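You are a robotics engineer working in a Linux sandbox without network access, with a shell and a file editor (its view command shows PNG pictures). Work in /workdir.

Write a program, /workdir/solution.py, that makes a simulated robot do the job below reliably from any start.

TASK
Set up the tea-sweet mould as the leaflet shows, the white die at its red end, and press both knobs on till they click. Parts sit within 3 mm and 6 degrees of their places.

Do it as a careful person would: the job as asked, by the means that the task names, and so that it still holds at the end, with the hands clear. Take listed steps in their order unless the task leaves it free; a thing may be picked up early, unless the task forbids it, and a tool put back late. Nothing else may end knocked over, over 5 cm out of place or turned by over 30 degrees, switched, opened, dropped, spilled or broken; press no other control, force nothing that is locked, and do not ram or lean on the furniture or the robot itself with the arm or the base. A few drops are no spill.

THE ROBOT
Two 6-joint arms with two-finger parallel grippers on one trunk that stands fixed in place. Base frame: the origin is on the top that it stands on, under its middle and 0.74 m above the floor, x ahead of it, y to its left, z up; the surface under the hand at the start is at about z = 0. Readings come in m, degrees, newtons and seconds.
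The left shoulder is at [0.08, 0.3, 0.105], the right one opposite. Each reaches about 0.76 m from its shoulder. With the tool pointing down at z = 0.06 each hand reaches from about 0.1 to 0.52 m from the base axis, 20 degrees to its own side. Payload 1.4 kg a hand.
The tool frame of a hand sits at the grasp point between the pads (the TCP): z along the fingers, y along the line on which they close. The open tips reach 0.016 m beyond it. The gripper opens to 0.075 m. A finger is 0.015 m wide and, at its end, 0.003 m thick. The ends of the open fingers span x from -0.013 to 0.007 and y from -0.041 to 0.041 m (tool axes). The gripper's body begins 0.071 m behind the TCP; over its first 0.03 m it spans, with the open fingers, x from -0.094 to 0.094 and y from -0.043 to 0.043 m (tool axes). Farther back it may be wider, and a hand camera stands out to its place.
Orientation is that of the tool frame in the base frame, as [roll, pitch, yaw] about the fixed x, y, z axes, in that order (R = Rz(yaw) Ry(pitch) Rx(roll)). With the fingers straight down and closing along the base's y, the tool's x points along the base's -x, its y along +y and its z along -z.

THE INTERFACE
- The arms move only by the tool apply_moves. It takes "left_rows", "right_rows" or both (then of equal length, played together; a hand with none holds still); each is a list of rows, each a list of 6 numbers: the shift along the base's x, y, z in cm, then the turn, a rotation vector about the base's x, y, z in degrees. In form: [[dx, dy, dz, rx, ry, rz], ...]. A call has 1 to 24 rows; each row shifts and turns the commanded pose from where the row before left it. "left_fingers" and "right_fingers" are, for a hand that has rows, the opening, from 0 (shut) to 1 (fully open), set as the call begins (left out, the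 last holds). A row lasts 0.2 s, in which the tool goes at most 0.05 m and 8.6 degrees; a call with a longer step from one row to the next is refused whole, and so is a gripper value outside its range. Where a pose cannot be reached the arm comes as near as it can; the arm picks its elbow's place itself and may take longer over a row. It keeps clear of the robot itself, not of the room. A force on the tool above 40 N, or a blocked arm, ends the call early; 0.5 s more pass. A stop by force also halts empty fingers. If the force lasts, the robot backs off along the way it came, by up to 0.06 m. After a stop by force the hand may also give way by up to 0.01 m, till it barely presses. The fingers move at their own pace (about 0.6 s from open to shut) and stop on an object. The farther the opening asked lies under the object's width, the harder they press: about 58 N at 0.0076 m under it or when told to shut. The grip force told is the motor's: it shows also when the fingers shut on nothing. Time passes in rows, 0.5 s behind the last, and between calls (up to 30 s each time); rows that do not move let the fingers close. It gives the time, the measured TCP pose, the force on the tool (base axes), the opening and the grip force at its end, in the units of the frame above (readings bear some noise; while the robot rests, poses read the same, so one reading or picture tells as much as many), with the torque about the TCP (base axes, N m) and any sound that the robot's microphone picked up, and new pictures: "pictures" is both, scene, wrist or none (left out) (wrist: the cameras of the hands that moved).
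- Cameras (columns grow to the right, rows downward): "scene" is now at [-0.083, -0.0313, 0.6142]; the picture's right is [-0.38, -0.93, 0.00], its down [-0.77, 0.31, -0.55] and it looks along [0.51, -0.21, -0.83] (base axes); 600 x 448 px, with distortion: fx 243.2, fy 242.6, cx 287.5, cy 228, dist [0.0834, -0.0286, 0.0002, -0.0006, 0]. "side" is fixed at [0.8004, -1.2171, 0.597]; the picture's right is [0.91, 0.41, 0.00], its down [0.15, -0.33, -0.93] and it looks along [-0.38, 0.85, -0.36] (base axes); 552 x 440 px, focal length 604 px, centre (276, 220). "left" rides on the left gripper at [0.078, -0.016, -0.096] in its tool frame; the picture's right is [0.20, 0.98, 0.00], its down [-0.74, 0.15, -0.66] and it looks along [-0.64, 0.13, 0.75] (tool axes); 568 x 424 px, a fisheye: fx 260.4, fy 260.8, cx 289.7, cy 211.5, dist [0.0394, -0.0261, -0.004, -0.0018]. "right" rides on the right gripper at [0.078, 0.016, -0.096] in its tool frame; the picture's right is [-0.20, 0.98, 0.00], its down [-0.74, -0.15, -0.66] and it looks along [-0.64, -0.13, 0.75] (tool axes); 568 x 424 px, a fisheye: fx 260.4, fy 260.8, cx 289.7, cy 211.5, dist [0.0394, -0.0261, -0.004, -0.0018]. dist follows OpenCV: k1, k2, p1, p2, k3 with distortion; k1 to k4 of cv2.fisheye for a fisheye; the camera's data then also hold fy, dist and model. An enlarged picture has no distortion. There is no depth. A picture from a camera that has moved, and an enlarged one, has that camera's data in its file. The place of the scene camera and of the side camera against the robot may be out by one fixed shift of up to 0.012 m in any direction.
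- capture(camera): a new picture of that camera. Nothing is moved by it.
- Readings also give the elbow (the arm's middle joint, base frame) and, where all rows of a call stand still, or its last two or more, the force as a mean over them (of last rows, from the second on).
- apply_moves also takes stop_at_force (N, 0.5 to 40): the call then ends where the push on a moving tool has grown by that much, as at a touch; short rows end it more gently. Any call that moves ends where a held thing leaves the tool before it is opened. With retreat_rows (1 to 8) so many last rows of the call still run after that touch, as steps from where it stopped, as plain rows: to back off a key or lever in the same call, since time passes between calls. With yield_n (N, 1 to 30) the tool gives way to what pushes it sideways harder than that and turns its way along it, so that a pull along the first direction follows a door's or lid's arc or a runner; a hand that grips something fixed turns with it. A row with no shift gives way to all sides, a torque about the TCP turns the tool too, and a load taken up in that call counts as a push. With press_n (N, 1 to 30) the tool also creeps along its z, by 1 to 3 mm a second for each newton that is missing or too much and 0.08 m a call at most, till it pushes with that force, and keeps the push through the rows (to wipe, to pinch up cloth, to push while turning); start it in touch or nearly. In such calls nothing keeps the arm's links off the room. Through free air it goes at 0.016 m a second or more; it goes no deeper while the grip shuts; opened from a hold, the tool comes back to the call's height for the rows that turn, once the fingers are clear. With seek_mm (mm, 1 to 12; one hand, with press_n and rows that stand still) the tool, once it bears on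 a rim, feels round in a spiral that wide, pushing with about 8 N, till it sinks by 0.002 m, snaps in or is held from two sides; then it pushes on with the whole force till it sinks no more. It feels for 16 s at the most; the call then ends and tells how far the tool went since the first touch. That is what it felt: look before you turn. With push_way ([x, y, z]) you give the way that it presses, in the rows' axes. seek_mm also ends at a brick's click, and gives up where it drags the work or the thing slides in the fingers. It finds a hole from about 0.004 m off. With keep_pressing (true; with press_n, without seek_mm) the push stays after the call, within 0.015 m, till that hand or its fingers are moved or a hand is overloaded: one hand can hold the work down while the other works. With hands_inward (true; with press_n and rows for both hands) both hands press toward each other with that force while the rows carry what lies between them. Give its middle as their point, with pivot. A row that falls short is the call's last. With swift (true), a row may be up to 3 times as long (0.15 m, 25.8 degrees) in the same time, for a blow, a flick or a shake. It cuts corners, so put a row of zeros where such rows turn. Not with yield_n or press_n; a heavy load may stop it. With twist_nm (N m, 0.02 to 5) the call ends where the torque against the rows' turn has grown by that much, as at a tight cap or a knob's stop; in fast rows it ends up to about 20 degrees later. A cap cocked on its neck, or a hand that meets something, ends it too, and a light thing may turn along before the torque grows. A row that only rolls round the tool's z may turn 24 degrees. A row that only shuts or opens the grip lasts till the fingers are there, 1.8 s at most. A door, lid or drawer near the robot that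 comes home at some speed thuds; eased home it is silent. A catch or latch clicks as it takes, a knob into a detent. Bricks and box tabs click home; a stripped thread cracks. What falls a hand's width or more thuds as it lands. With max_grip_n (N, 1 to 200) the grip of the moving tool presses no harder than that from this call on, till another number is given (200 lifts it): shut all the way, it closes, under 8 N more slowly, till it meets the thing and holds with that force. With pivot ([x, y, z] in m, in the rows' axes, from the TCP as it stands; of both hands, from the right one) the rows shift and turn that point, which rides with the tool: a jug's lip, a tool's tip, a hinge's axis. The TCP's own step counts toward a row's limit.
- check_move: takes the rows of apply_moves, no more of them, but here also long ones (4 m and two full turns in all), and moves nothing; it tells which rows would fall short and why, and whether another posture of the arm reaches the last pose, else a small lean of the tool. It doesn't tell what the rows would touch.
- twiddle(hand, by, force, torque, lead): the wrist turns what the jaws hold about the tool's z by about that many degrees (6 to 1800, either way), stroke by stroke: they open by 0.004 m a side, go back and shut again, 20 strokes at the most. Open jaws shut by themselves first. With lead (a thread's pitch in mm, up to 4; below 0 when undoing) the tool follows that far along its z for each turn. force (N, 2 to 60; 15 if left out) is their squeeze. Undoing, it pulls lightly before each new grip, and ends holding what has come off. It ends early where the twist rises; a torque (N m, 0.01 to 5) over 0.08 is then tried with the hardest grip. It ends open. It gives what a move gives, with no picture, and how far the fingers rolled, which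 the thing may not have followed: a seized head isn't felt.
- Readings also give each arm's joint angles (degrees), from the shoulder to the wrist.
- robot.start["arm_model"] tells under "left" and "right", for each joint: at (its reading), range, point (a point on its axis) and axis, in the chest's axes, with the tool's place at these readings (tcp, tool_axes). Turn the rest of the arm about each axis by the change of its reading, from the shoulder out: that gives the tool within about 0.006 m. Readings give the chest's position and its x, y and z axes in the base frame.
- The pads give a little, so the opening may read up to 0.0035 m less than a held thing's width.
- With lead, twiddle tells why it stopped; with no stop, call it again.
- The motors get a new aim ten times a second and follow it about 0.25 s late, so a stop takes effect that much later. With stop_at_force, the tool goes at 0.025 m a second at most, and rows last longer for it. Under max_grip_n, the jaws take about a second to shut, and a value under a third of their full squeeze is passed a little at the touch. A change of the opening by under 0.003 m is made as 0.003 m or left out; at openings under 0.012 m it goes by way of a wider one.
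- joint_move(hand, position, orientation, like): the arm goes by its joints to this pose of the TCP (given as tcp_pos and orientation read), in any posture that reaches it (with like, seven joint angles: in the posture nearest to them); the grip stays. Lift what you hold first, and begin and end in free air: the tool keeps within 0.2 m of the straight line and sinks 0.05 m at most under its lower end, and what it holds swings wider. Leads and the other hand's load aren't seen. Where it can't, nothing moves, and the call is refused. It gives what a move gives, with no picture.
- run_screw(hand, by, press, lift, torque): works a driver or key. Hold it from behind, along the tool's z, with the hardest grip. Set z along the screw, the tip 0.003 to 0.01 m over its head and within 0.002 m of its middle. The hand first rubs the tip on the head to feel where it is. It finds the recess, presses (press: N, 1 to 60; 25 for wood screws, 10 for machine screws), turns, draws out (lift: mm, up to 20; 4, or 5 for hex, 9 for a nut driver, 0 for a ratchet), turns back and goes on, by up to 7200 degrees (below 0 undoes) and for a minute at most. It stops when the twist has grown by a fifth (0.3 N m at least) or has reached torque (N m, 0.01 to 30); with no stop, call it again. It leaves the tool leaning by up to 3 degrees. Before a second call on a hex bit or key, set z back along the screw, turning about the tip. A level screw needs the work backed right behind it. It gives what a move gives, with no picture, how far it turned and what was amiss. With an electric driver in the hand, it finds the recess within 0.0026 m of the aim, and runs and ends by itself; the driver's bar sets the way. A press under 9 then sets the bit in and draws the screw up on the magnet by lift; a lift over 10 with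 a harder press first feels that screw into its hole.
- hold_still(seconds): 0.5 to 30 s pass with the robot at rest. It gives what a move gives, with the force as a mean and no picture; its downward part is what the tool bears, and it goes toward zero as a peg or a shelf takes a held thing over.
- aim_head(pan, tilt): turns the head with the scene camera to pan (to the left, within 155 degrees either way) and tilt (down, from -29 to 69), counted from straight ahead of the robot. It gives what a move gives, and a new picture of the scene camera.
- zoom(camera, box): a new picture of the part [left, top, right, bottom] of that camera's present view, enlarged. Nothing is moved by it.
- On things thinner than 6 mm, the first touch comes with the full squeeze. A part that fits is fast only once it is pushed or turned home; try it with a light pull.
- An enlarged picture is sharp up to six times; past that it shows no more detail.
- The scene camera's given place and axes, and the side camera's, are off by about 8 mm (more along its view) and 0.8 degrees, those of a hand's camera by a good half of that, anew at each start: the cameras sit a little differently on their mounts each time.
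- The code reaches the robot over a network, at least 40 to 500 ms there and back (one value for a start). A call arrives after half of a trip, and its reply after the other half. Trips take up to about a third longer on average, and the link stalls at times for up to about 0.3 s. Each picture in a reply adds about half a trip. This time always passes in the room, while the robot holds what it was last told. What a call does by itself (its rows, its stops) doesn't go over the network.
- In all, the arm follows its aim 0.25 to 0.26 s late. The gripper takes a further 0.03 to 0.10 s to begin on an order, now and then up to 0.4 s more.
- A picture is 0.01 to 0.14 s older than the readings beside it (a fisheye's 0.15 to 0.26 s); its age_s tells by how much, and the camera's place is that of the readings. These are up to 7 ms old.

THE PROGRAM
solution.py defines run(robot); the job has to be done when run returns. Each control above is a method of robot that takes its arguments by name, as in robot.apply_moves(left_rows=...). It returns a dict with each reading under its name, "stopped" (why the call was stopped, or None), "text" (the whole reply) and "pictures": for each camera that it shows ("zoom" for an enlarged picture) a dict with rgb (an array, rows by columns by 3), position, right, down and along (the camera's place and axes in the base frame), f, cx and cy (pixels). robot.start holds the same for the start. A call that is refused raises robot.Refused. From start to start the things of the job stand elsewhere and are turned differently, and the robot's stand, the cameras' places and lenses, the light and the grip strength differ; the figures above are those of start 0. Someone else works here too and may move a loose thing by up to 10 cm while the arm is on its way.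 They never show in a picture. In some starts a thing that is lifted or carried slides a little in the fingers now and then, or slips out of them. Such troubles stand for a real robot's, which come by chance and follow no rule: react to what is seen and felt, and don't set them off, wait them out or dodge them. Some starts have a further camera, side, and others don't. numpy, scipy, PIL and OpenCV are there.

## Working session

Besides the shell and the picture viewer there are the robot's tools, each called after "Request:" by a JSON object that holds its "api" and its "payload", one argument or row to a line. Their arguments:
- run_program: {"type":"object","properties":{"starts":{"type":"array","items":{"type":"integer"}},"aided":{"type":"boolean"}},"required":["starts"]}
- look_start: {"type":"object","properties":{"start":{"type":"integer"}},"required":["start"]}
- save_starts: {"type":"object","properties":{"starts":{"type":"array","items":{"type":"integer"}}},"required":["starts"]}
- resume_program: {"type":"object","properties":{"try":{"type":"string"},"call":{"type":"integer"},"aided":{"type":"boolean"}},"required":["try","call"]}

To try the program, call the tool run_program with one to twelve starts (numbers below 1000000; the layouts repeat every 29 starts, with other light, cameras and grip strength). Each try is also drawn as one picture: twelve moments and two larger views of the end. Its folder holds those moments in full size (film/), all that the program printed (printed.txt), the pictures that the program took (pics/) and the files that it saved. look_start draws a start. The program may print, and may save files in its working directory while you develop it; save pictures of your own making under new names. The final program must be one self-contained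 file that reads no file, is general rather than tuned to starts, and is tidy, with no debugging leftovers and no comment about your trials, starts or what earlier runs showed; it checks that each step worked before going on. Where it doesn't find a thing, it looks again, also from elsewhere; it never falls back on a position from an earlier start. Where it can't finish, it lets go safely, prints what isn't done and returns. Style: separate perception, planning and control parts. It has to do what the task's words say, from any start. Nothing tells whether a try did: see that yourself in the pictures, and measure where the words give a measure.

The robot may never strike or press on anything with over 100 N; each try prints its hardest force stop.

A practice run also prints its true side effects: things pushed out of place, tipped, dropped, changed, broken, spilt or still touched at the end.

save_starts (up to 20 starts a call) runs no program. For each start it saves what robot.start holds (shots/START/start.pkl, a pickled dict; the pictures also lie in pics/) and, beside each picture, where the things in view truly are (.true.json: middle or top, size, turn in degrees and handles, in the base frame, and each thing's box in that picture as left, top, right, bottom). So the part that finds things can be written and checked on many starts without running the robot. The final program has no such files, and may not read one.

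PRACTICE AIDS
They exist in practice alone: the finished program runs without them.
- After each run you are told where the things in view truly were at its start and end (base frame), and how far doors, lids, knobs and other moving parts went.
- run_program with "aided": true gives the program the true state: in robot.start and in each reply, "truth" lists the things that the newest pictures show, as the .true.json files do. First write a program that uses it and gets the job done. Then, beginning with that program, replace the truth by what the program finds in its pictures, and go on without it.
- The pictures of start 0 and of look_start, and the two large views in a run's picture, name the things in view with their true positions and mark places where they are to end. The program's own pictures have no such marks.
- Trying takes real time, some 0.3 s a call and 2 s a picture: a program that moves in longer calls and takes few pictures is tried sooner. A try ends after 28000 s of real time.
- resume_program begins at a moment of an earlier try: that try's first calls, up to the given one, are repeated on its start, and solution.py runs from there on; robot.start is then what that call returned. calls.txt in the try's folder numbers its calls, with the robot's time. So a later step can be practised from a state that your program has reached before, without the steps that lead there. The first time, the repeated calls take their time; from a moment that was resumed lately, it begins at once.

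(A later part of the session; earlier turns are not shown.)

```bash
cd /workdir; cp -r src src_v3; cat src/a_geometry.py src/b_kinematics.py src/c_shapes.py
```

```text
import itertools
from dataclasses import dataclass, replace

import cv2
import numpy as np
from scipy.optimize import least_squares
from scipy.spatial import ConvexHull

# =====================================================================================================
# Geometry (metres and radians; a pose is a 4 x 4 matrix)
# =====================================================================================================

MM = 0.001
DEG = np.pi / 180
X, Y, UP = np.eye(3)


def unit(v):
    v = np.asarray(v, float)
    return v / np.maximum(np.linalg.norm(v, axis=-1, keepdims=True), 1e-12)


def rot(vector):
    return cv2.Rodrigues(np.asarray(vector, float))[0]


def rotvec(R):
    return cv2.Rodrigues(np.ascontiguousarray(R[:3, :3]))[0].ravel()


def pose(R=None, p=(0, 0, 0)):
    T = np.eye(4)
    if R is not None:
        T[:3, :3] = R
    T[:3, 3] = p
    return T


def flat_pose(x, y, z=0.0, yaw=0.0):
    return pose(rot(UP * yaw), (x, y, z))


def inv(T):
    return pose(T[:3, :3].T, -T[:3, :3].T @ T[:3, 3])


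def apply(T, points):
    return np.asarray(points, float) @ T[:3, :3].T + T[:3, 3]


def twist(xi):
    """The pose for a shift xi[:3] and a rotation vector xi[3:]."""
    return pose(rot(xi[3:]), xi[:3])


def untwist(T):
    return np.r_[T[:3, 3], rotvec(T)]


def shifted(T, shift):
    return pose(T[:3, :3], T[:3, 3] + shift)


def gap(A, B):
    """The distance between the origins of two poses."""
    return np.linalg.norm(A[:3, 3] - B[:3, 3])


def alike(A, B, distance, angle):
    return gap(A, B) < distance and np.linalg.norm(rotvec(inv(A) @ B)) < angle


def levelled(T):
    return flat_pose(T[0, 3], T[1, 3], 0, yaw_of(T))


def camera_pose(picture):
    return pose(rot(rotvec(np.array([picture["right"], picture["down"], picture["along"]]).T)), picture["position"])


def yaw_of(T):
    return np.arctan2(T[1, 0], T[0, 0])


def wrap(angle, period=2 * np.pi):
    return (angle + period / 2) % period - period / 2


def from_euler(degrees):
    roll, pitch, yaw = np.radians(degrees)
    return rot(UP * yaw) @ rot(Y * pitch) @ rot(X * roll)


def to_euler(R):
    return np.degrees([np.arctan2(R[2, 1], R[2, 2]), np.arcsin(np.clip(-R[2, 0], -1, 1)), yaw_of(R)])


class Kinematics:
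    """One arm: a yaw joint, three parallel pitch joints, a sideways wrist joint and a roll joint."""

    JOINTS = [0, 1, 3, 4, 5, 6]

    def __init__(self, model, chest):
        self.at = np.radians(model["at"])[self.JOINTS]
        self.limits = np.radians(model["range"])[self.JOINTS]
        self.points = apply(chest, np.array(model["point"])[self.JOINTS])
        self.axes = unit(np.array(model["axis"])[self.JOINTS] @ chest[:3, :3].T)
        self.tool = chest @ pose(rot(rotvec(np.array(model["tool_axes"]).T)), model["tcp"])
        self.foot = self.points[0] * (1, 1, 0)
        self.out = unit(np.cross(self.axes[1], UP))
        # The wrist point is where the last two axes cross.
        wrist = self.points[5] + self.axes[5] * ((self.points[4] - self.points[5]) @ self.axes[5])
        self.wrist_in_tool = apply(inv(self.tool), wrist)
        chain = [self._in_plane(p - self.foot, self.out) for p in (*self.points[1:4], wrist)]
        self.shoulder = chain[0]
        self.links = np.diff(chain)
        straight = self.at[2] - np.angle(self.links[1] / self.links[0])
        self.limits[2, 0] = straight + 12 * DEG

    @staticmethod
    def _in_plane(v, out):
        """A vector of the arm's plane as a complex number whose angle grows with the pitch joints."""
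        return complex(v[2], v @ out)

    def forward(self, q):
        T = np.eye(4)
        for axis, point, turn in zip(self.axes, self.points, q - self.at):
            R = rot(axis * turn)
            T = T @ pose(R, point - R @ point)
        return T @ self.tool

    def inverse(self, T, bend=0.0):
        """The elbow-up joint angles for a tool pose, or for the nearest that leaves the elbow bent by `bend`."""
        wrist = apply(T, self.wrist_in_tool) - self.foot
        out = unit(wrist * (1, 1, 0))
        swing = np.arctan2(np.cross(self.out, out)[2], self.out @ out)
        R = rot(-UP * swing) @ T[:3, :3] @ self.tool[:3, :3].T
        pitch_axis, side_axis, roll_axis = self.axes[3:]
        roll_now = R @ roll_axis
        side = np.arcsin(np.clip(roll_now @ pitch_axis, -1, 1)) - np.arcsin(roll_axis @ pitch_axis)
        side *= np.sign(np.cross(side_axis, roll_axis) @ pitch_axis)
        pitch = np.angle(self._in_plane(roll_now, self.out) / self._in_plane(roll_axis, self.out))
        roll = rotvec(rot(-side_axis * side) @ rot(-pitch_axis * pitch) @ R) @ roll_axis
        span = self._in_plane(wrist, out) - self.links[2] * np.exp(1j * pitch) - self.shoulder
        upper, fore = abs(self.links[:2])
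        span *= min(1, abs(upper + fore * np.exp(1j * bend)) / abs(span))
        cosine = (abs(span) ** 2 + upper ** 2 - fore ** 2) / (2 * upper * abs(span))
        elbow = span / abs(span) * upper * np.exp(-1j * np.arccos(np.clip(cosine, -1, 1)))
        first, second = np.angle(elbow / self.links[0]), np.angle((span - elbow) / self.links[1])
        return wrap(self.at + (swing * self.axes[0][2], first, second - first, pitch - second, side, roll))

    def slack(self, q):
        """How far each joint is from its nearer limit."""
        return np.minimum(q - self.limits[:, 0], self.limits[:, 1] - q)


class ArmModel:
    """Where a hand and its camera truly are for given readings: each joint reads off by a fixed angle
    and droops under the arm's weight, and the arm and its camera sit a little off their given places."""

    def __init__(self, start, hand):
        self.hand = hand
        self.kinematics = Kinematics(start["arm_model"][hand], pose(np.array(start["chest axes"]).T, start["chest position"]))
        self.given_mount = inv(self.read_pose(start)) @ camera_pose(start["pictures"][hand])
        self.offsets = np.zeros(6)
        self.mount_error = np.eye(4)
        self.stand = np.eye(4)

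    def read_pose(self, reply):
        return pose(from_euler(reply[self.hand + "_orientation"]), reply[self.hand + "_tcp_pos"])

    @property
    def foot(self):
        return apply(self.stand, self.kinematics.foot) * (1, 1, 0)

    def errors(self, q):
        upper_arm, hand = np.sin(q[1]), np.sin(q[1:4].sum())
        return self.offsets + np.radians((0, 0.6 * upper_arm + 0.13 * hand, 0.13 * hand, 0.7 * hand, 0.7 * np.cos(q[4]), 0))

    def tool(self, q):
        return self.stand @ self.kinematics.forward(q + self.errors(q))

    def camera(self, q):
        return self.tool(q) @ self.given_mount @ self.mount_error

    def joints(self, T, bend=0.0):
        q = self.kinematics.inverse(inv(self.stand) @ T, bend)
        return q - self.errors(q - self.offsets)

    def nearest_joints(self, T):
        return np.clip(self.joints(T, 16 * DEG), *(self.kinematics.limits + (DEG, -DEG)).T)

class Box:
    def __init__(self, size, centre=(0, 0, 0)):
        self.half, self.centre = np.array(size) * MM / 2, np.array(centre) * MM
        self.vertices = self.centre + self.half * list(itertools.product((-1, 1), repeat=3))

    def distance(self, points):
        d = abs(points - self.centre) - self.half
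        return np.linalg.norm(np.maximum(d, 0), axis=-1) + np.minimum(d.max(-1), 0)


class Cylinder:
    """An upright turned body, from (radius, height) pairs. Distances are to the plain cylinder around it."""

    def __init__(self, *profile):
        radii, heights = np.array(profile).T * MM
        self.half, self.centre = np.array((radii.max(), np.ptp(heights) / 2)), UP * (heights.max() + heights.min()) / 2
        self.vertices = np.vstack([circle((0, 0, z), radius, 48)[0] for radius, z in profile])

    def distance(self, points):
        p = points - self.centre
        d = np.stack([np.hypot(p[..., 0], p[..., 1]), abs(p[..., 2])], -1) - self.half
        return np.linalg.norm(np.maximum(d, 0), axis=-1) + np.minimum(d.max(-1), 0)


class Hull:
    def __init__(self, vertices):
        self.vertices = np.array(vertices) * MM
        self.planes = ConvexHull(self.vertices).equations

    def distance(self, points):
        return (points @ self.planes[:, :3].T + self.planes[:, 3]).max(-1)


def line(a, b, count):
    """Points and tangents of a straight edge that is given in mm."""
    a, b = np.array(a) * MM, np.array(b) * MM
    return a + (np.arange(count)[:, None] + 0.5) / count * (b - a), np.tile(unit(b - a), (count, 1))


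def circle(centre, radius, count):
    """Points and tangents of a level rim that is given in mm."""
    a = (np.arange(count) + 0.5) / count * 2 * np.pi
    return (centre + radius * np.c_[np.cos(a), np.sin(a), 0 * a]) * MM, np.c_[-np.sin(a), np.cos(a), 0 * a]


def joined(edges):
    return tuple(map(np.vstack, zip(*edges)))


def outline(vertices, eye, count):
    """Points and tangents along the silhouette of a convex body, clockwise as the eye sees it."""
    rays = vertices - eye
    along = unit(unit(rays).mean(0))
    right = unit(np.cross(along, X if abs(along[0]) < 0.9 else Y))
    flat = rays @ np.c_[right, np.cross(along, right)] / np.maximum(rays @ along, 1e-3)[:, None]
    ring = cv2.convexHull((flat * 1000).astype(np.float32), returnPoints=False).ravel()
    corners = vertices[np.r_[ring, ring[0]]]
    run = np.r_[0, np.cumsum(np.linalg.norm(np.diff(unit(corners - eye), axis=0), axis=1))]
    at = (np.arange(count) + 0.5) / count * run[-1]
    points = np.stack([np.interp(at, run, column) for column in corners.T], -1)
    return points, unit(np.diff(corners, axis=0)[np.searchsorted(run, at) - 1])


def skin(vertices, spacing):
    """Points that cover the surface of a convex body."""
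    points = []
    for corners in vertices[ConvexHull(vertices).simplices]:
        n = int(np.ptp(corners, axis=0).max() / spacing * 2) + 1
        points.append(np.array([(i, j, n - i - j) for i in range(n + 1) for j in range(n + 1 - i)]) @ corners / n)
    points = np.vstack([vertices] + points)
    return points[np.unique(np.round(points / spacing), axis=0, return_index=True)[1]]


# =====================================================================================================
# The parts, as the leaflet shows them, and the hand (sizes in mm)
# =====================================================================================================

DIE_ORDER = ("white", "yellow", "green", "pink", "blue", "black")
SOCKETS = (-105, -63, -21, 21, 63, 105)
GROOVES = (-135, 135)
PEGS = (-160, 160)
MOULD_TOP, SOCKET_DEPTH, GROOVE_DEPTH, PEG_TOP = 28, 11, 6, 76
TRAY_FLOOR = 7 * MM
ON_SIDE = rot(X * np.pi / 2)


class Kind:
    """A convex part with its origin in its middle. It may rest in any of the attitudes `rests`."""

    solid_colour = True

    def __init__(self, name, colour, solid, rests=(np.eye(3),)):
        self.name, self.colour, self.solid, self.rests = name, colour, solid, rests
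        self.round = isinstance(solid, Cylinder)
        self.width = np.ptp(solid.vertices[:, 1])
        self.skin = skin(solid.vertices, max(7 * MM, self.width / 6))
        self.turns = [flat_pose(0, 0, 0, yaw) for yaw in np.radians(np.arange(0, 360, 15 if self.round else 180))]

    def depth(self, R):
        """How far the part reaches below its origin in this attitude."""
        return -(self.solid.vertices @ R[2, :3]).min()

    def edges(self, eye):
        return outline(self.solid.vertices, eye, 90)

    def probes(self, eye):
        """Points that show the part's colour, and points just beside it that do not."""
        points, tangents = outline(self.solid.vertices, eye, 28)
        outward = unit(np.cross(tangents, points - eye))
        return np.vstack([points - outward * 3 * MM, points[::2] * 0.4]), points + outward * 4 * MM


class Bar(Kind):
    """A glossy square bar. A face that is seen at a glancing angle only mirrors what lies around it."""

    def edges(self, eye):
        half, corners = self.solid.half, self.solid.vertices
        seen = (abs(eye) - half) / np.linalg.norm(eye) > 0.2
        return outline(corners[((corners * eye > 0) & seen).any(1) | ~seen.any()], eye, 90)


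class Die(Kind):
    """A flower die. Its flower is on its upper face, which has a sharp rim."""

    FACE = 18.85

    def __init__(self, colour):
        solid = Cylinder((13, -self.FACE), (14, 1.4 - self.FACE), (14, self.FACE - 2.8), (12, self.FACE))
        super().__init__(colour + " die", colour, solid, (np.eye(3), ON_SIDE))

    def edges(self, eye):
        points, tangents = circle((0, 0, self.FACE), 12, 44)
        near = (points[:, :2] @ unit(eye[:2]) > 2 * MM) & (eye[2] > (self.FACE + 8) * MM)
        return joined([super().edges(eye), (points[near], tangents[near])])


class Plank(Kind):
    """A long piece of wood that is known by its top face and the holes in it."""

    solid_colour = False

    def __init__(self, name, colour, solid, holes):
        super().__init__(name, colour, solid)
        self.holes = holes
        self.x, self.y = solid.half[:2] / MM
        self.bottom, self.top = solid.vertices[[0, -1], 2] / MM

    def long_edges(self, y):
        return [line((-self.x, y, self.top), (self.x, y, self.top), 56)]

    def edge_list(self, eye):
        x, y = self.x, self.y
        edges = [circle((at, 0, self.top), radius, int(12 + radius)) for at, radius in self.holes]
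        for s in (-1, 1):
            edges += self.long_edges(s * y) + [line((s * x, -y, self.top), (s * x, y, self.top), 14)]
            if s * eye[1] > (y + 25) * MM:
                edges.append(line((-x, s * y, self.bottom), (x, s * y, self.bottom), 36))
            if s * eye[0] > (x + 25) * MM:
                edges.append(line((s * x, -y, self.bottom), (s * x, y, self.bottom), 10))
        return edges

    def edges(self, eye):
        return joined(self.edge_list(eye))

    def probes(self, eye):
        x, y = self.x - 18, self.y - 6
        inside = [line((-x, s * y, self.top), (x, s * y, self.top), 16)[0] for s in (-1, 1)]
        points, tangents = outline(self.solid.vertices, eye, 48)
        return np.vstack(inside), points + unit(np.cross(tangents, points - eye)) * 7 * MM


class Mould(Plank):
    """The base. Its origin is on the table, and its red end is at -x."""

    def __init__(self):
        super().__init__("mould", "mould wood", Box((380.3, 79.8, 25.2), (0, 0, MOULD_TOP - 12.6)),
                         [(at, 14.36) for at in SOCKETS])

    def long_edges(self, y):
        spans = ((-self.x, -144, 8), (-126, 126, 40), (144, self.x, 8))
        return [line((a, y, self.top), (b, y, self.top), count) for a, b, count in spans]

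    def edge_list(self, eye):
        across = [at + side for at in GROOVES for side in (-8.8, 8.8)] + [15.7 - self.x]
        return super().edge_list(eye) + [line((x, -self.y, self.top), (x, self.y, self.top), 14) for x in across]


class Leaflet(Kind):
    """The leaflet on its stand. Its origin is the middle of its lower edge, and it leans towards +y."""

    FACE = np.array([(-210, 0, 1), (210, 0, 1), (210, 149, 264), (-210, 149, 264)])

    def __init__(self):
        super().__init__("leaflet", "white", Hull([*self.FACE, (-210, 193, 0), (210, 193, 0)]))

    def edges(self, eye):
        return outline(self.FACE * MM, eye, 120)

    def probes(self, eye):
        middle = self.FACE.mean(0) * MM
        rim = self.edges(eye)[0][::2] - middle
        return middle + np.vstack([rim * 0.92, rim[::3] * 0.5]), middle + rim * 1.08


MOULD = Mould()
LEAFLET = Leaflet()
PEG = Kind("peg", "brass", Cylinder((6, MOULD_TOP), (6, PEG_TOP - 3), (4, PEG_TOP)))
BOARD = Plank("board", "light wood", Box((356, 54, 20)), [(at, 15.2) for at in SOCKETS] + [(at, 6.5) for at in PEGS])
STICK = Bar("stick", "rosewood", Box((120, 16, 22)), (np.eye(3), ON_SIDE))
KNOB = Kind("knob", "rosewood", Cylinder((13, -13), (13, 8.5), (10.85, 11.3), (9.15, 13)), (np.eye(3), ON_SIDE))
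DIES = [Die(colour) for colour in DIE_ORDER]


class Group:
    """Pieces, each a kind and its pose, as one shape. They hide each other, and `screens` hide them too."""

    solid_colour = False
    SIGHT = np.array([1.5, 3, 5, 8, 12, 17, 23, 30, 38, 47, 58, 70, 85]) * MM

    def __init__(self, pieces, screens=()):
        self.pieces, self.screens = pieces, screens
        self.known = []

    def edges(self, eye):
        for near, edges in self.known:
            if np.linalg.norm(near - eye) < 4 * MM:
                return edges
        self.known.append((eye, joined(self.free_edges(piece, eye) for piece in self.pieces)))
        return self.known[-1][1]

    def free_edges(self, piece, eye):
        kind, T = piece
        points, tangents = kind.edges(apply(inv(T), eye))
        points, tangents = apply(T, points), tangents @ T[:3, :3].T
        for other in (*self.pieces, *self.screens):
            if other is not piece:
                sight = points[:, None] + unit(eye - points)[:, None] * self.SIGHT[:, None]
                free = (other[0].solid.distance(apply(inv(other[1]), sight)) > 0.4 * MM + 0.03 * self.SIGHT).all(1)
                points, tangents = points[free], tangents[free]
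        return points, tangents


MAX_OPENING = 75 * MM


class Hand:
    """The gripper at a given opening, in the tool frame."""

    solid_colour = False
    TIP = np.array([(7, 0, 16), (-5.5, 0, 16), (7, 2.6, 16), (-5.5, 2.6, 16),
                    (7, 0, -12), (7, 7, -12), (-29, 0, -12), (-29, 7, -12)]) * MM
    ROOT = np.array([(7, 0, -12), (7, 7, -12), (-29, 0, -12), (-29, 7, -12), (-54, 1, -39), (-54, 19, -39),
                     (7, 2, -52), (7, 25, -52), (-54, 2, -52), (-54, 25, -52)]) * MM
    SLIDE = Box((102, 28, 19), (-43, 14, -61.5)).vertices
    PALM = Box((102, 96, 26), (-43, 0, -76)).vertices
    MOTOR = Cylinder((32, -188), (32, -88)).vertices - X * 44.5 * MM
    CAMERA = Box((30, 56, 30), (91, 0, -108)).vertices
    BRACKET = Box((90, 40, 24), (35, 0, -116)).vertices
    RIDGES = (((6.1, 2.2, 14), (6.1, 6.3, -9)), ((6.3, 7.5, -14), (6.4, 15.8, -34)),
              ((-5.5, -0.6, 14), (-27.2, 0.1, -10)), ((-30.5, 0.4, -14), (-46.9, 1.6, -32)))
    FINGER_SKIN = np.vstack([skin(TIP, 4 * MM), skin(ROOT, 7 * MM), skin(SLIDE, 16 * MM)])
    BODY_SKIN = np.vstack([skin(body, 16 * MM) for body in (PALM, MOTOR, CAMERA, BRACKET)])

    def __init__(self, opening):
        self.opening = opening

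    def on_side(self, points, side):
        return (points + Y * self.opening / 2) * (1, side, 1)

    def bodies(self, sides=(-1, 1)):
        """The convex pieces that the hand's camera sees, with the fingers on these sides."""
        return ([self.on_side(piece, side) for piece in (self.TIP, self.ROOT) for side in sides]
                + [self.on_side(self.SLIDE, side) for side in (-1, 1)] + [self.PALM])

    def skin(self):
        return np.vstack([self.on_side(self.FINGER_SKIN, side) for side in (-1, 1)] + [self.BODY_SKIN])

    def edges(self, eye):
        points, tangents = joined(line(a, b, 11) for a, b in self.RIDGES)
        return np.vstack([self.on_side(points, side) for side in (-1, 1)]), np.vstack([tangents * (1, -1, 1), tangents])


@dataclass
class Step:
    kind: Kind
    seat: np.ndarray    # the part's final pose in the mould's frame
    entry: float        # how far above its seat it first meets its hole or peg
    title: str


def leaflet_steps():
    def step(kind, along, bottom, entry, title, yaw=0.0):
        return Step(kind, flat_pose(along * MM, 0, bottom * MM + kind.depth(np.eye(3)), yaw), entry * MM, title)

    ends = ("red", "plain")
    board = MOULD_TOP - GROOVE_DEPTH + 22
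    return ([step(STICK, at, MOULD_TOP - GROOVE_DEPTH, GROOVE_DEPTH, f"rest stick at the {end} end", np.pi / 2)
             for at, end in zip(GROOVES, ends)]
            + [step(die, at, MOULD_TOP - SOCKET_DEPTH, SOCKET_DEPTH, die.name) for die, at in zip(DIES, SOCKETS)]
            + [step(BOARD, 0, board, PEG_TOP - board, "six-hole board")]
            + [step(KNOB, at, board + 20, PEG_TOP - board - 20, f"knob at the {end} end") for at, end in zip(PEGS, ends)])


@dataclass(eq=False)
class Part:
    kind: Kind
    T: np.ndarray = None        # where it was last seen; None while it is in a hand or lost
    seat: np.ndarray = None     # its pose in the mould's frame, once it is there

    def bodies(self):
        return [] if self.T is None else [apply(self.T, self.kind.solid.vertices)]


@dataclass
class Load:
    part: Part
    hold: np.ndarray            # the tool's pose in the part's frame


class Mishap(Exception):
    """Something did not go as planned."""


class World:
    """What is known of the table."""

    def __init__(self, steps):
        self.mould = self.leaflet = None
        self.parts = [Part(step.kind) for step in steps]

    def move_mould(self, T):
        self.mould = levelled(T)
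        for part in self.parts:
            if part.seat is not None:
                part.T = self.mould @ part.seat

    def assembly(self):
        """The mould with all that sits in it, in the mould's frame."""
        return Group([(MOULD, np.eye(4))] + [(PEG, flat_pose(at * MM, 0)) for at in PEGS]
                     + [(part.kind, part.seat) for part in self.parts if part.seat is not None])

    def floors(self):
        """The heights of the table, the mould and, once it is on, the board."""
        return [0.0, MOULD_TOP * MM] + [part.T[2, 3] + BOARD.top * MM for part in self.seated(BOARD)]

    def floor_at(self, points):
        x, y = abs(apply(inv(self.mould), points).T[:2] / MM)
        level = sum((x < plank.x) & (y < plank.y) for plank in (MOULD, BOARD)[:len(self.floors()) - 1])
        return np.array(self.floors())[level]

    def seated(self, kind):
        return [part for part in self.parts if part.seat is not None and part.kind is kind]

    def loose(self, kind=None):
        return [part for part in self.parts if part.seat is None and kind in (None, part.kind)]
```

```bash
cd /workdir; cat src/d_vision.py
```

```text
# =====================================================================================================
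# Perception
# =====================================================================================================

# The shades of each colour against the table's: log(red / green), log(blue / green), their spread, and the
# range of log brightness. The further shades are those of shadow, sheen and mirrored wood.
COLOURS = {
    "white": [(0.06, -0.02, 0.03, -0.5, 0.8), (0.14, -0.08, 0.035, -0.8, -0.1)],
    "black": [(0.06, 0.04, 0.06, -4.0, -0.65), (0.2, -0.08, 0.06, -4.0, -1.4), (0.33, -0.25, 0.08, -4.0, -1.75)],
    "blue": [(-0.30, 0.46, 0.16, -1.8, 0.2)],
    "green": [(-0.28, -0.26, 0.11, -1.4, 0.3)],
    "pink": [(0.40, 0.09, 0.08, -0.6, 0.5), (0.5, 0.02, 0.06, -1.0, -0.3)],
    "yellow": [(0.20, -0.95, 0.15, -1.2, 0.4)],
    "rosewood": [(0.56, -0.19, 0.09, -2.5, -0.8), (0.7, -0.42, 0.09, -2.6, -1.5), (0.42, -0.08, 0.05, -1.4, -0.7),
                 (0.31, -0.03, 0.04, -1.0, -0.5), (0.22, 0.0, 0.035, -0.7, -0.1)],
    "table": [(0.0, 0.0, 0.028, -0.7, 0.3)],
    "tray wood": [(0.35, -0.30, 0.05, -1.6, -0.55), (0.26, -0.2, 0.04, -1.1, -0.4)],
    "mould wood": [(0.34, -0.44, 0.06, -1.3, 0.3)],
    "light wood": [(0.22, -0.37, 0.06, -1.1, 0.4)],
    "red": [(1.1, -0.05, 0.25, -0.9, 0.2)],
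}
PART_COLOURS = (*DIE_ORDER, "rosewood")


class View:
    """One picture, with the camera's pose T in the base frame."""

    def __init__(self, picture, T=None):
        self.T = camera_pose(picture) if T is None else T
        self.focal = np.array([picture["f"], picture.get("fy", picture["f"])])
        self.centre = np.array([picture["cx"], picture["cy"]]) - 0.5
        self.model, self.dist = picture.get("model"), picture.get("dist")
        self.image = cv2.GaussianBlur(picture["rgb"].astype(np.float32), (0, 0), 0.7) + 4
        self.size = np.array(self.image.shape[1::-1])
        self.blind = cv2.dilate((self.image.max(2) < 14).astype(np.uint8), np.ones((15, 15))) * (self.model == "fisheye")
        self.hidden = self.blind.copy()
        self.table = None
        self._odds, self._shares = None, {}

    @property
    def eye(self):
        return self.T[:3, 3]

    def project(self, points):
        x, y, z = np.moveaxis(apply(inv(self.T), points), -1, 0)
        k = self.dist
        if self.model == "fisheye":
            r = np.hypot(x, y) + 1e-12
            angle = np.arctan2(r, z)
            scale = angle * np.polyval([*k[::-1], 1], np.minimum(angle, 1.3) ** 2) / r
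        else:
            scale = 1 / np.maximum(z, 2e-3)
            if self.model == "radial":
                scale *= np.polyval([k[1], k[0], 1], np.minimum((x * x + y * y) * scale ** 2, 2.0))
        return np.stack([x * scale, y * scale], -1) * self.focal + self.centre

    def rays(self, pixels):
        flat = (np.asarray(pixels, float) - self.centre) / self.focal
        seen = np.linalg.norm(flat, axis=-1, keepdims=True) + 1e-12
        true, k = seen, self.dist
        for _ in range(6 if self.model else 0):
            terms = [*k[::-1], 1] if self.model == "fisheye" else [k[1], k[0], 1]
            true = seen / np.polyval(terms, np.minimum(true, 1.3) ** 2)
        angle = true if self.model == "fisheye" else np.arctan(true)
        return np.concatenate([flat / seen * np.sin(angle), np.cos(angle)], -1) @ self.T[:3, :3].T

    def on_plane(self, pixels, z):
        rays = self.rays(pixels)
        return self.eye + rays * ((z - self.eye[2]) / np.minimum(rays[..., 2:], -1e-3))

    def lookup(self, image, pixels):
        x, y = np.moveaxis(np.clip(np.rint(pixels), 0, self.size - 1).astype(int), -1, 0)
        return image[y, x]

    def shows(self, pixels):
        return ((pixels > 3) & (pixels < self.size - 4)).all(-1) & (self.lookup(self.hidden, pixels) == 0)

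    def hide(self, bodies):
        """Marks what these convex bodies cover, instead of what was marked before."""
        covered = np.zeros_like(self.blind)
        for vertices in bodies:
            if ((vertices - self.eye) @ self.T[:3, 2]).max() > 0.02:
                polygon = self.project(outline(vertices, self.eye, 60)[0])
                cv2.fillPoly(covered, [np.clip(polygon, -2e4, 2e4).round().astype(np.int32)], 1)
        self.hidden = self.blind | cv2.dilate(covered, np.ones((2 * int(self.focal[0] / 200) + 3,) * 2))

    def tints(self):
        red, green, blue = np.moveaxis(cv2.GaussianBlur(self.image, (0, 0), 0.6), -1, 0)
        return np.log(np.dstack([red / green, blue / green, (red + green + blue) / 3]))

    def balance(self, known=None):
        """Takes the table's colour as the reference for all others; `known` is from this camera's last picture."""
        grid = np.stack(np.meshgrid(np.arange(0.1, 0.55, 0.005), np.arange(-0.6, 0.35, 0.005), 0.0), -1).reshape(-1, 3)
        pixels = self.project(grid)
        tints = self.lookup(self.tints(), pixels[self.shows(pixels)])
        self.table = np.array([-0.07, -0.01, 5.0]) if known is None else known
        for width in (0.2, 0.08, 0.04) if known is None else (0.04,):
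            near = (np.linalg.norm(tints[:, :2] - self.table[:2], axis=1) < width) & (tints[:, 2] > self.table[2] - 0.8)
            if near.sum() > 150:
                self.table = np.r_[np.median(tints[near, :2], axis=0), np.percentile(tints[near, 2], 65)]
        return self.table

    def share(self, colour):
        """For each pixel, from 0 to 1, how surely it has this colour."""
        if self._odds is None:
            a, b, light = np.moveaxis(self.tints() - self.table.astype(np.float32), -1, 0)

            def odds(a0, b0, spread, darkest, lightest):
                miss = ((a - a0) ** 2 + (b - b0) ** 2) / spread ** 2 + ((light - np.clip(light, darkest, lightest)) / 0.1) ** 2
                return np.square(np.square(6 / (6 + miss)))

            self._odds = {name: np.max([odds(*shade) for shade in shades], axis=0) for name, shades in COLOURS.items()}
        if colour not in self._shares:
            rivals = sum(odds * (0.3 if name in PART_COLOURS and colour in PART_COLOURS else 1)
                         for name, odds in self._odds.items() if name != colour)
            self._shares[colour] = self._odds[colour] / (self._odds[colour] + rivals + 0.002)
        return self._shares[colour]


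def project_edges(view, T, shape):
    """The shape's edge points that the view shows: base-frame points, pixels and outward normals in the picture."""
    points, tangents = shape.edges(apply(inv(T), view.eye))
    points = apply(T, points)
    pixels = view.project(points)
    along = unit(view.project(points + tangents @ T[:3, :3].T * 1e-4) - pixels)
    shown = view.shows(pixels)
    return points[shown], pixels[shown], np.c_[along[:, 1], -along[:, 0]][shown]


def find_edges(view, pixels, normals, reach, colour):
    """How far along each normal the picture's edge lies, and how clear it is. With a colour, that has to end there."""
    steps = np.arange(-np.ceil(reach) - 3, np.ceil(reach) + 3.1, 0.5)

    def profile(image):
        lines = [(pixels + side * normals[:, ::-1] * (1, -1))[:, None] + steps[:, None] * normals[:, None]
                 for side in (-1.2, 0, 1.2)]
        return sum(cv2.remap(image, at.astype(np.float32), None, cv2.INTER_LINEAR, borderMode=cv2.BORDER_REPLICATE)
                   for at in lines) / 3

    values = profile(view.image)
    slope = np.linalg.norm(values[:, 2:] - values[:, :-2], axis=2)
    before, here, after = slope[:, 4:-6], slope[:, 5:-5], slope[:, 6:-4]
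    clear = np.minimum(here / (values[:, 6:-6].mean(2) + 30) / 0.1, 1) * ((here >= before) & (here > after))
    if colour:
        share = profile(view.share(colour))
        inner, outer = share[:, :-12] + share[:, 2:-10], share[:, 12:] + share[:, 10:-2]
        clear = clear * np.clip((inner - outer) * 0.7 + 0.3, 0.15, 1)
    best = (clear * (1 + 0.002 * here) * np.exp(-0.5 * (steps[6:-6] / reach) ** 2)).argmax(1)
    a, b, c, clear = (column[np.arange(len(best)), best] for column in (before, here, after, clear))
    return steps[6:-6][best] + 0.25 * np.clip((a - c) / (a - 2 * b + c - 1e-6), -2, 2), clear


@dataclass
class Fit:
    T: np.ndarray
    information: np.ndarray     # about a shift and a turn of the shape's origin, in base axes
    matched: int                # edge points that lie on an edge of the picture
    shown: int
    quality: float              # up to 1; it counts clear edges for more than faint ones

    def good(self, least, share):
        return self.matched >= max(least, share * self.shown)


def fit_pose(shape, views, start, spread, prior=None, axes=None, reaches=(7, 5, 3, 2, 1.2, 0.8, 0.8)):
    """Moves a shape until its edges lie on the pictures' edges.

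    `spread` tells how far it may be from `prior`: three shifts and three turns, along and about the
    frame `axes` (base axes at the shape's origin, if left out). `reaches` are search ranges in mm.
    """
    T, prior = start, start if prior is None else prior
    axes = pose(p=prior[:3, 3]) if axes is None else axes
    stiffness = np.diag(np.asarray(spread, float) ** -2)
    for reach in reaches:
        rows, misses, weights, scales = [np.zeros((0, 6))], [[]], [[]], [[]]
        for view in views:
            points, pixels, normals = project_edges(view, T, shape)
            if len(points) == 0:
                continue
            slopes = np.stack([((view.project(points + step) - pixels) * normals).sum(1) for step in np.eye(3) * 1e-5], 1) / 1e-5
            span = np.clip(reach * MM * np.median(np.linalg.norm(slopes, axis=1)), 2, 30)
            miss, clear = find_edges(view, pixels, normals, span, shape.colour if shape.solid_colour and reach >= 2 else None)
            rows.append(np.c_[slopes, np.cross(points - axes[:3, 3], slopes)] @ np.kron(np.eye(2), axes[:3, :3]))
            misses.append(miss), weights.append(clear * (clear > 0.08)), scales.append(np.full(len(miss), span / 3.5))
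        J, miss, weight, scale = np.vstack(rows), *map(np.concatenate, (misses, weights, scales))
        offset, step = untwist(inv(axes) @ T @ inv(prior) @ axes), np.zeros(6)
        for widen in (3, 2, 1, 1, 1):
            w = weight / (1 + ((miss - J @ step) / (scale * widen)) ** 2) / np.maximum(scale * 2, 0.8) ** 2
            step = np.linalg.solve(J.T * w @ J + stiffness, J.T * w @ miss - stiffness @ offset)
        T = axes @ twist(step) @ inv(axes) @ T
    to_base = np.kron(np.eye(2), axes[:3, :3])
    to_base[:3, 3:] = np.cross(axes[:3, :3].T, T[:3, 3] - axes[:3, 3]).T
    J = J @ np.linalg.inv(to_base)
    matched = (abs(miss - J @ to_base @ step) < 1.6 * scale) & (weight > 0.15)
    return Fit(T, J.T * w @ J, int(matched.sum()), len(miss), np.sqrt(weight[matched]).sum() / (len(miss) + 15))


def turned_guesses(shape, view, T, span, count=4):
    """The likeliest poses of a shape if the camera looks up to `span` degrees off its given direction."""
    points, _, normals = project_edges(view, T, shape)
    if len(points) < 20:
        return [T]
    light = np.log(view.image + 30)
    across, down = cv2.Sobel(light, -1, 1, 0) / 8, cv2.Sobel(light, -1, 0, 1) / 8
    slopes = [np.linalg.norm(across * np.cos(a) + down * np.sin(a), axis=2) for a in np.arange(8) * np.pi / 8]
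    evidence = np.dstack([cv2.GaussianBlur(np.minimum(slope, 0.06), (0, 0), view.focal[0] / 130) for slope in slopes])
    evidence = (evidence - 0.7 * evidence.mean(2, keepdims=True)) * (view.hidden == 0)[..., None]
    bins = np.rint(np.arctan2(normals[:, 1], normals[:, 0]) / np.pi * 8).astype(int) % 8
    pans, rolls = np.arange(-span, span + 0.1, 0.7), np.arange(-span, span + 0.1, 1.5)
    turns = np.radians(list(itertools.product(pans, pans, rolls)))
    moves = [view.T @ pose(rot(turn)) @ inv(view.T) for turn in turns]
    scores = np.array([view.lookup(evidence, view.project(apply(move, points)))[np.arange(len(bins)), bins].mean()
                       for move in moves])
    guesses = []
    for _ in range(count):
        best = scores.argmax()
        guesses.append(moves[best] @ T)
        scores[np.linalg.norm(turns - turns[best], axis=1) < 3 * DEG] = -1
    return guesses


def colour_match(kind, view, T, shifts=np.zeros((1, 3))):
    """For the part at each shift of T, up to 1: how well its colour fills its outline and ends there."""
    share = view.share(kind.colour)
    means = []
    for probes, least in zip(kind.probes(apply(inv(T), view.eye)), (0.75, 0.6)):
        pixels = view.project(apply(T, probes) + shifts[:, None])
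        shown = view.shows(pixels)
        means.append((view.lookup(share, pixels) * shown).sum(1) / np.maximum(shown.sum(1), least * len(probes)))
    return means[0] * (1 - means[1]) ** 1.5


def search(kind, view, allowed, floor=TRAY_FLOOR / 2, rests=(np.eye(3),)):
    """Poses in which the part may rest in this picture, with their scores. `allowed` picks the places to try."""
    mask = ((view.share(kind.colour) > 0.5) & (view.hidden == 0)).astype(np.uint8)
    count, labels, stats, _ = cv2.connectedComponentsWithStats(cv2.morphologyEx(mask, cv2.MORPH_OPEN, np.ones((2, 2))))
    size = np.ptp(kind.solid.vertices, axis=0)
    pitch, yaw_step = (3 * MM, 15 * DEG) if kind.round else (4 * MM, 6 * DEG) if kind is STICK else (10 * MM, 4 * DEG)
    found = []
    for label in np.flatnonzero(stats[1:, 4] > 25) + 1:
        pixels = np.argwhere(labels == label)[:, ::-1]
        for rest in rests:
            height = floor + kind.depth(rest)
            if kind is LEAFLET:
                spots = view.on_plane(pixels, 0.02) * (1, 1, 0)
            else:
                spots = view.on_plane(pixels, height)
            spots = np.unique(np.round(spots[allowed(spots), :2] / pitch), axis=0) * pitch
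            if len(spots) * pitch ** 2 < 0.3 * size[0] * size[1]:
                continue
            spots = spots[::len(spots) // 1500 + 1]
            middle = spots.mean(0)
            shifts = np.c_[spots - middle, np.zeros(len(spots))]
            spin = 1e-9 if kind.round and rest[2, 2] > 0.5 else 2 * np.pi if kind is LEAFLET else np.pi
            poses = [flat_pose(*middle, height, yaw) @ pose(rest) for yaw in np.arange(0, spin, yaw_step)]
            scores = np.array([colour_match(kind, view, T, shifts) for T in poses])
            for _ in range(2):
                turn, spot = np.unravel_index(scores.argmax(), scores.shape)
                if scores[turn, spot] > 0.25:
                    found.append((scores[turn, spot], shifted(poses[turn], shifts[spot])))
                scores[:, np.linalg.norm(shifts - shifts[spot], axis=1) < size[1] * 1.3] = 0
    return sorted(found, key=lambda hit: -hit[0])
```

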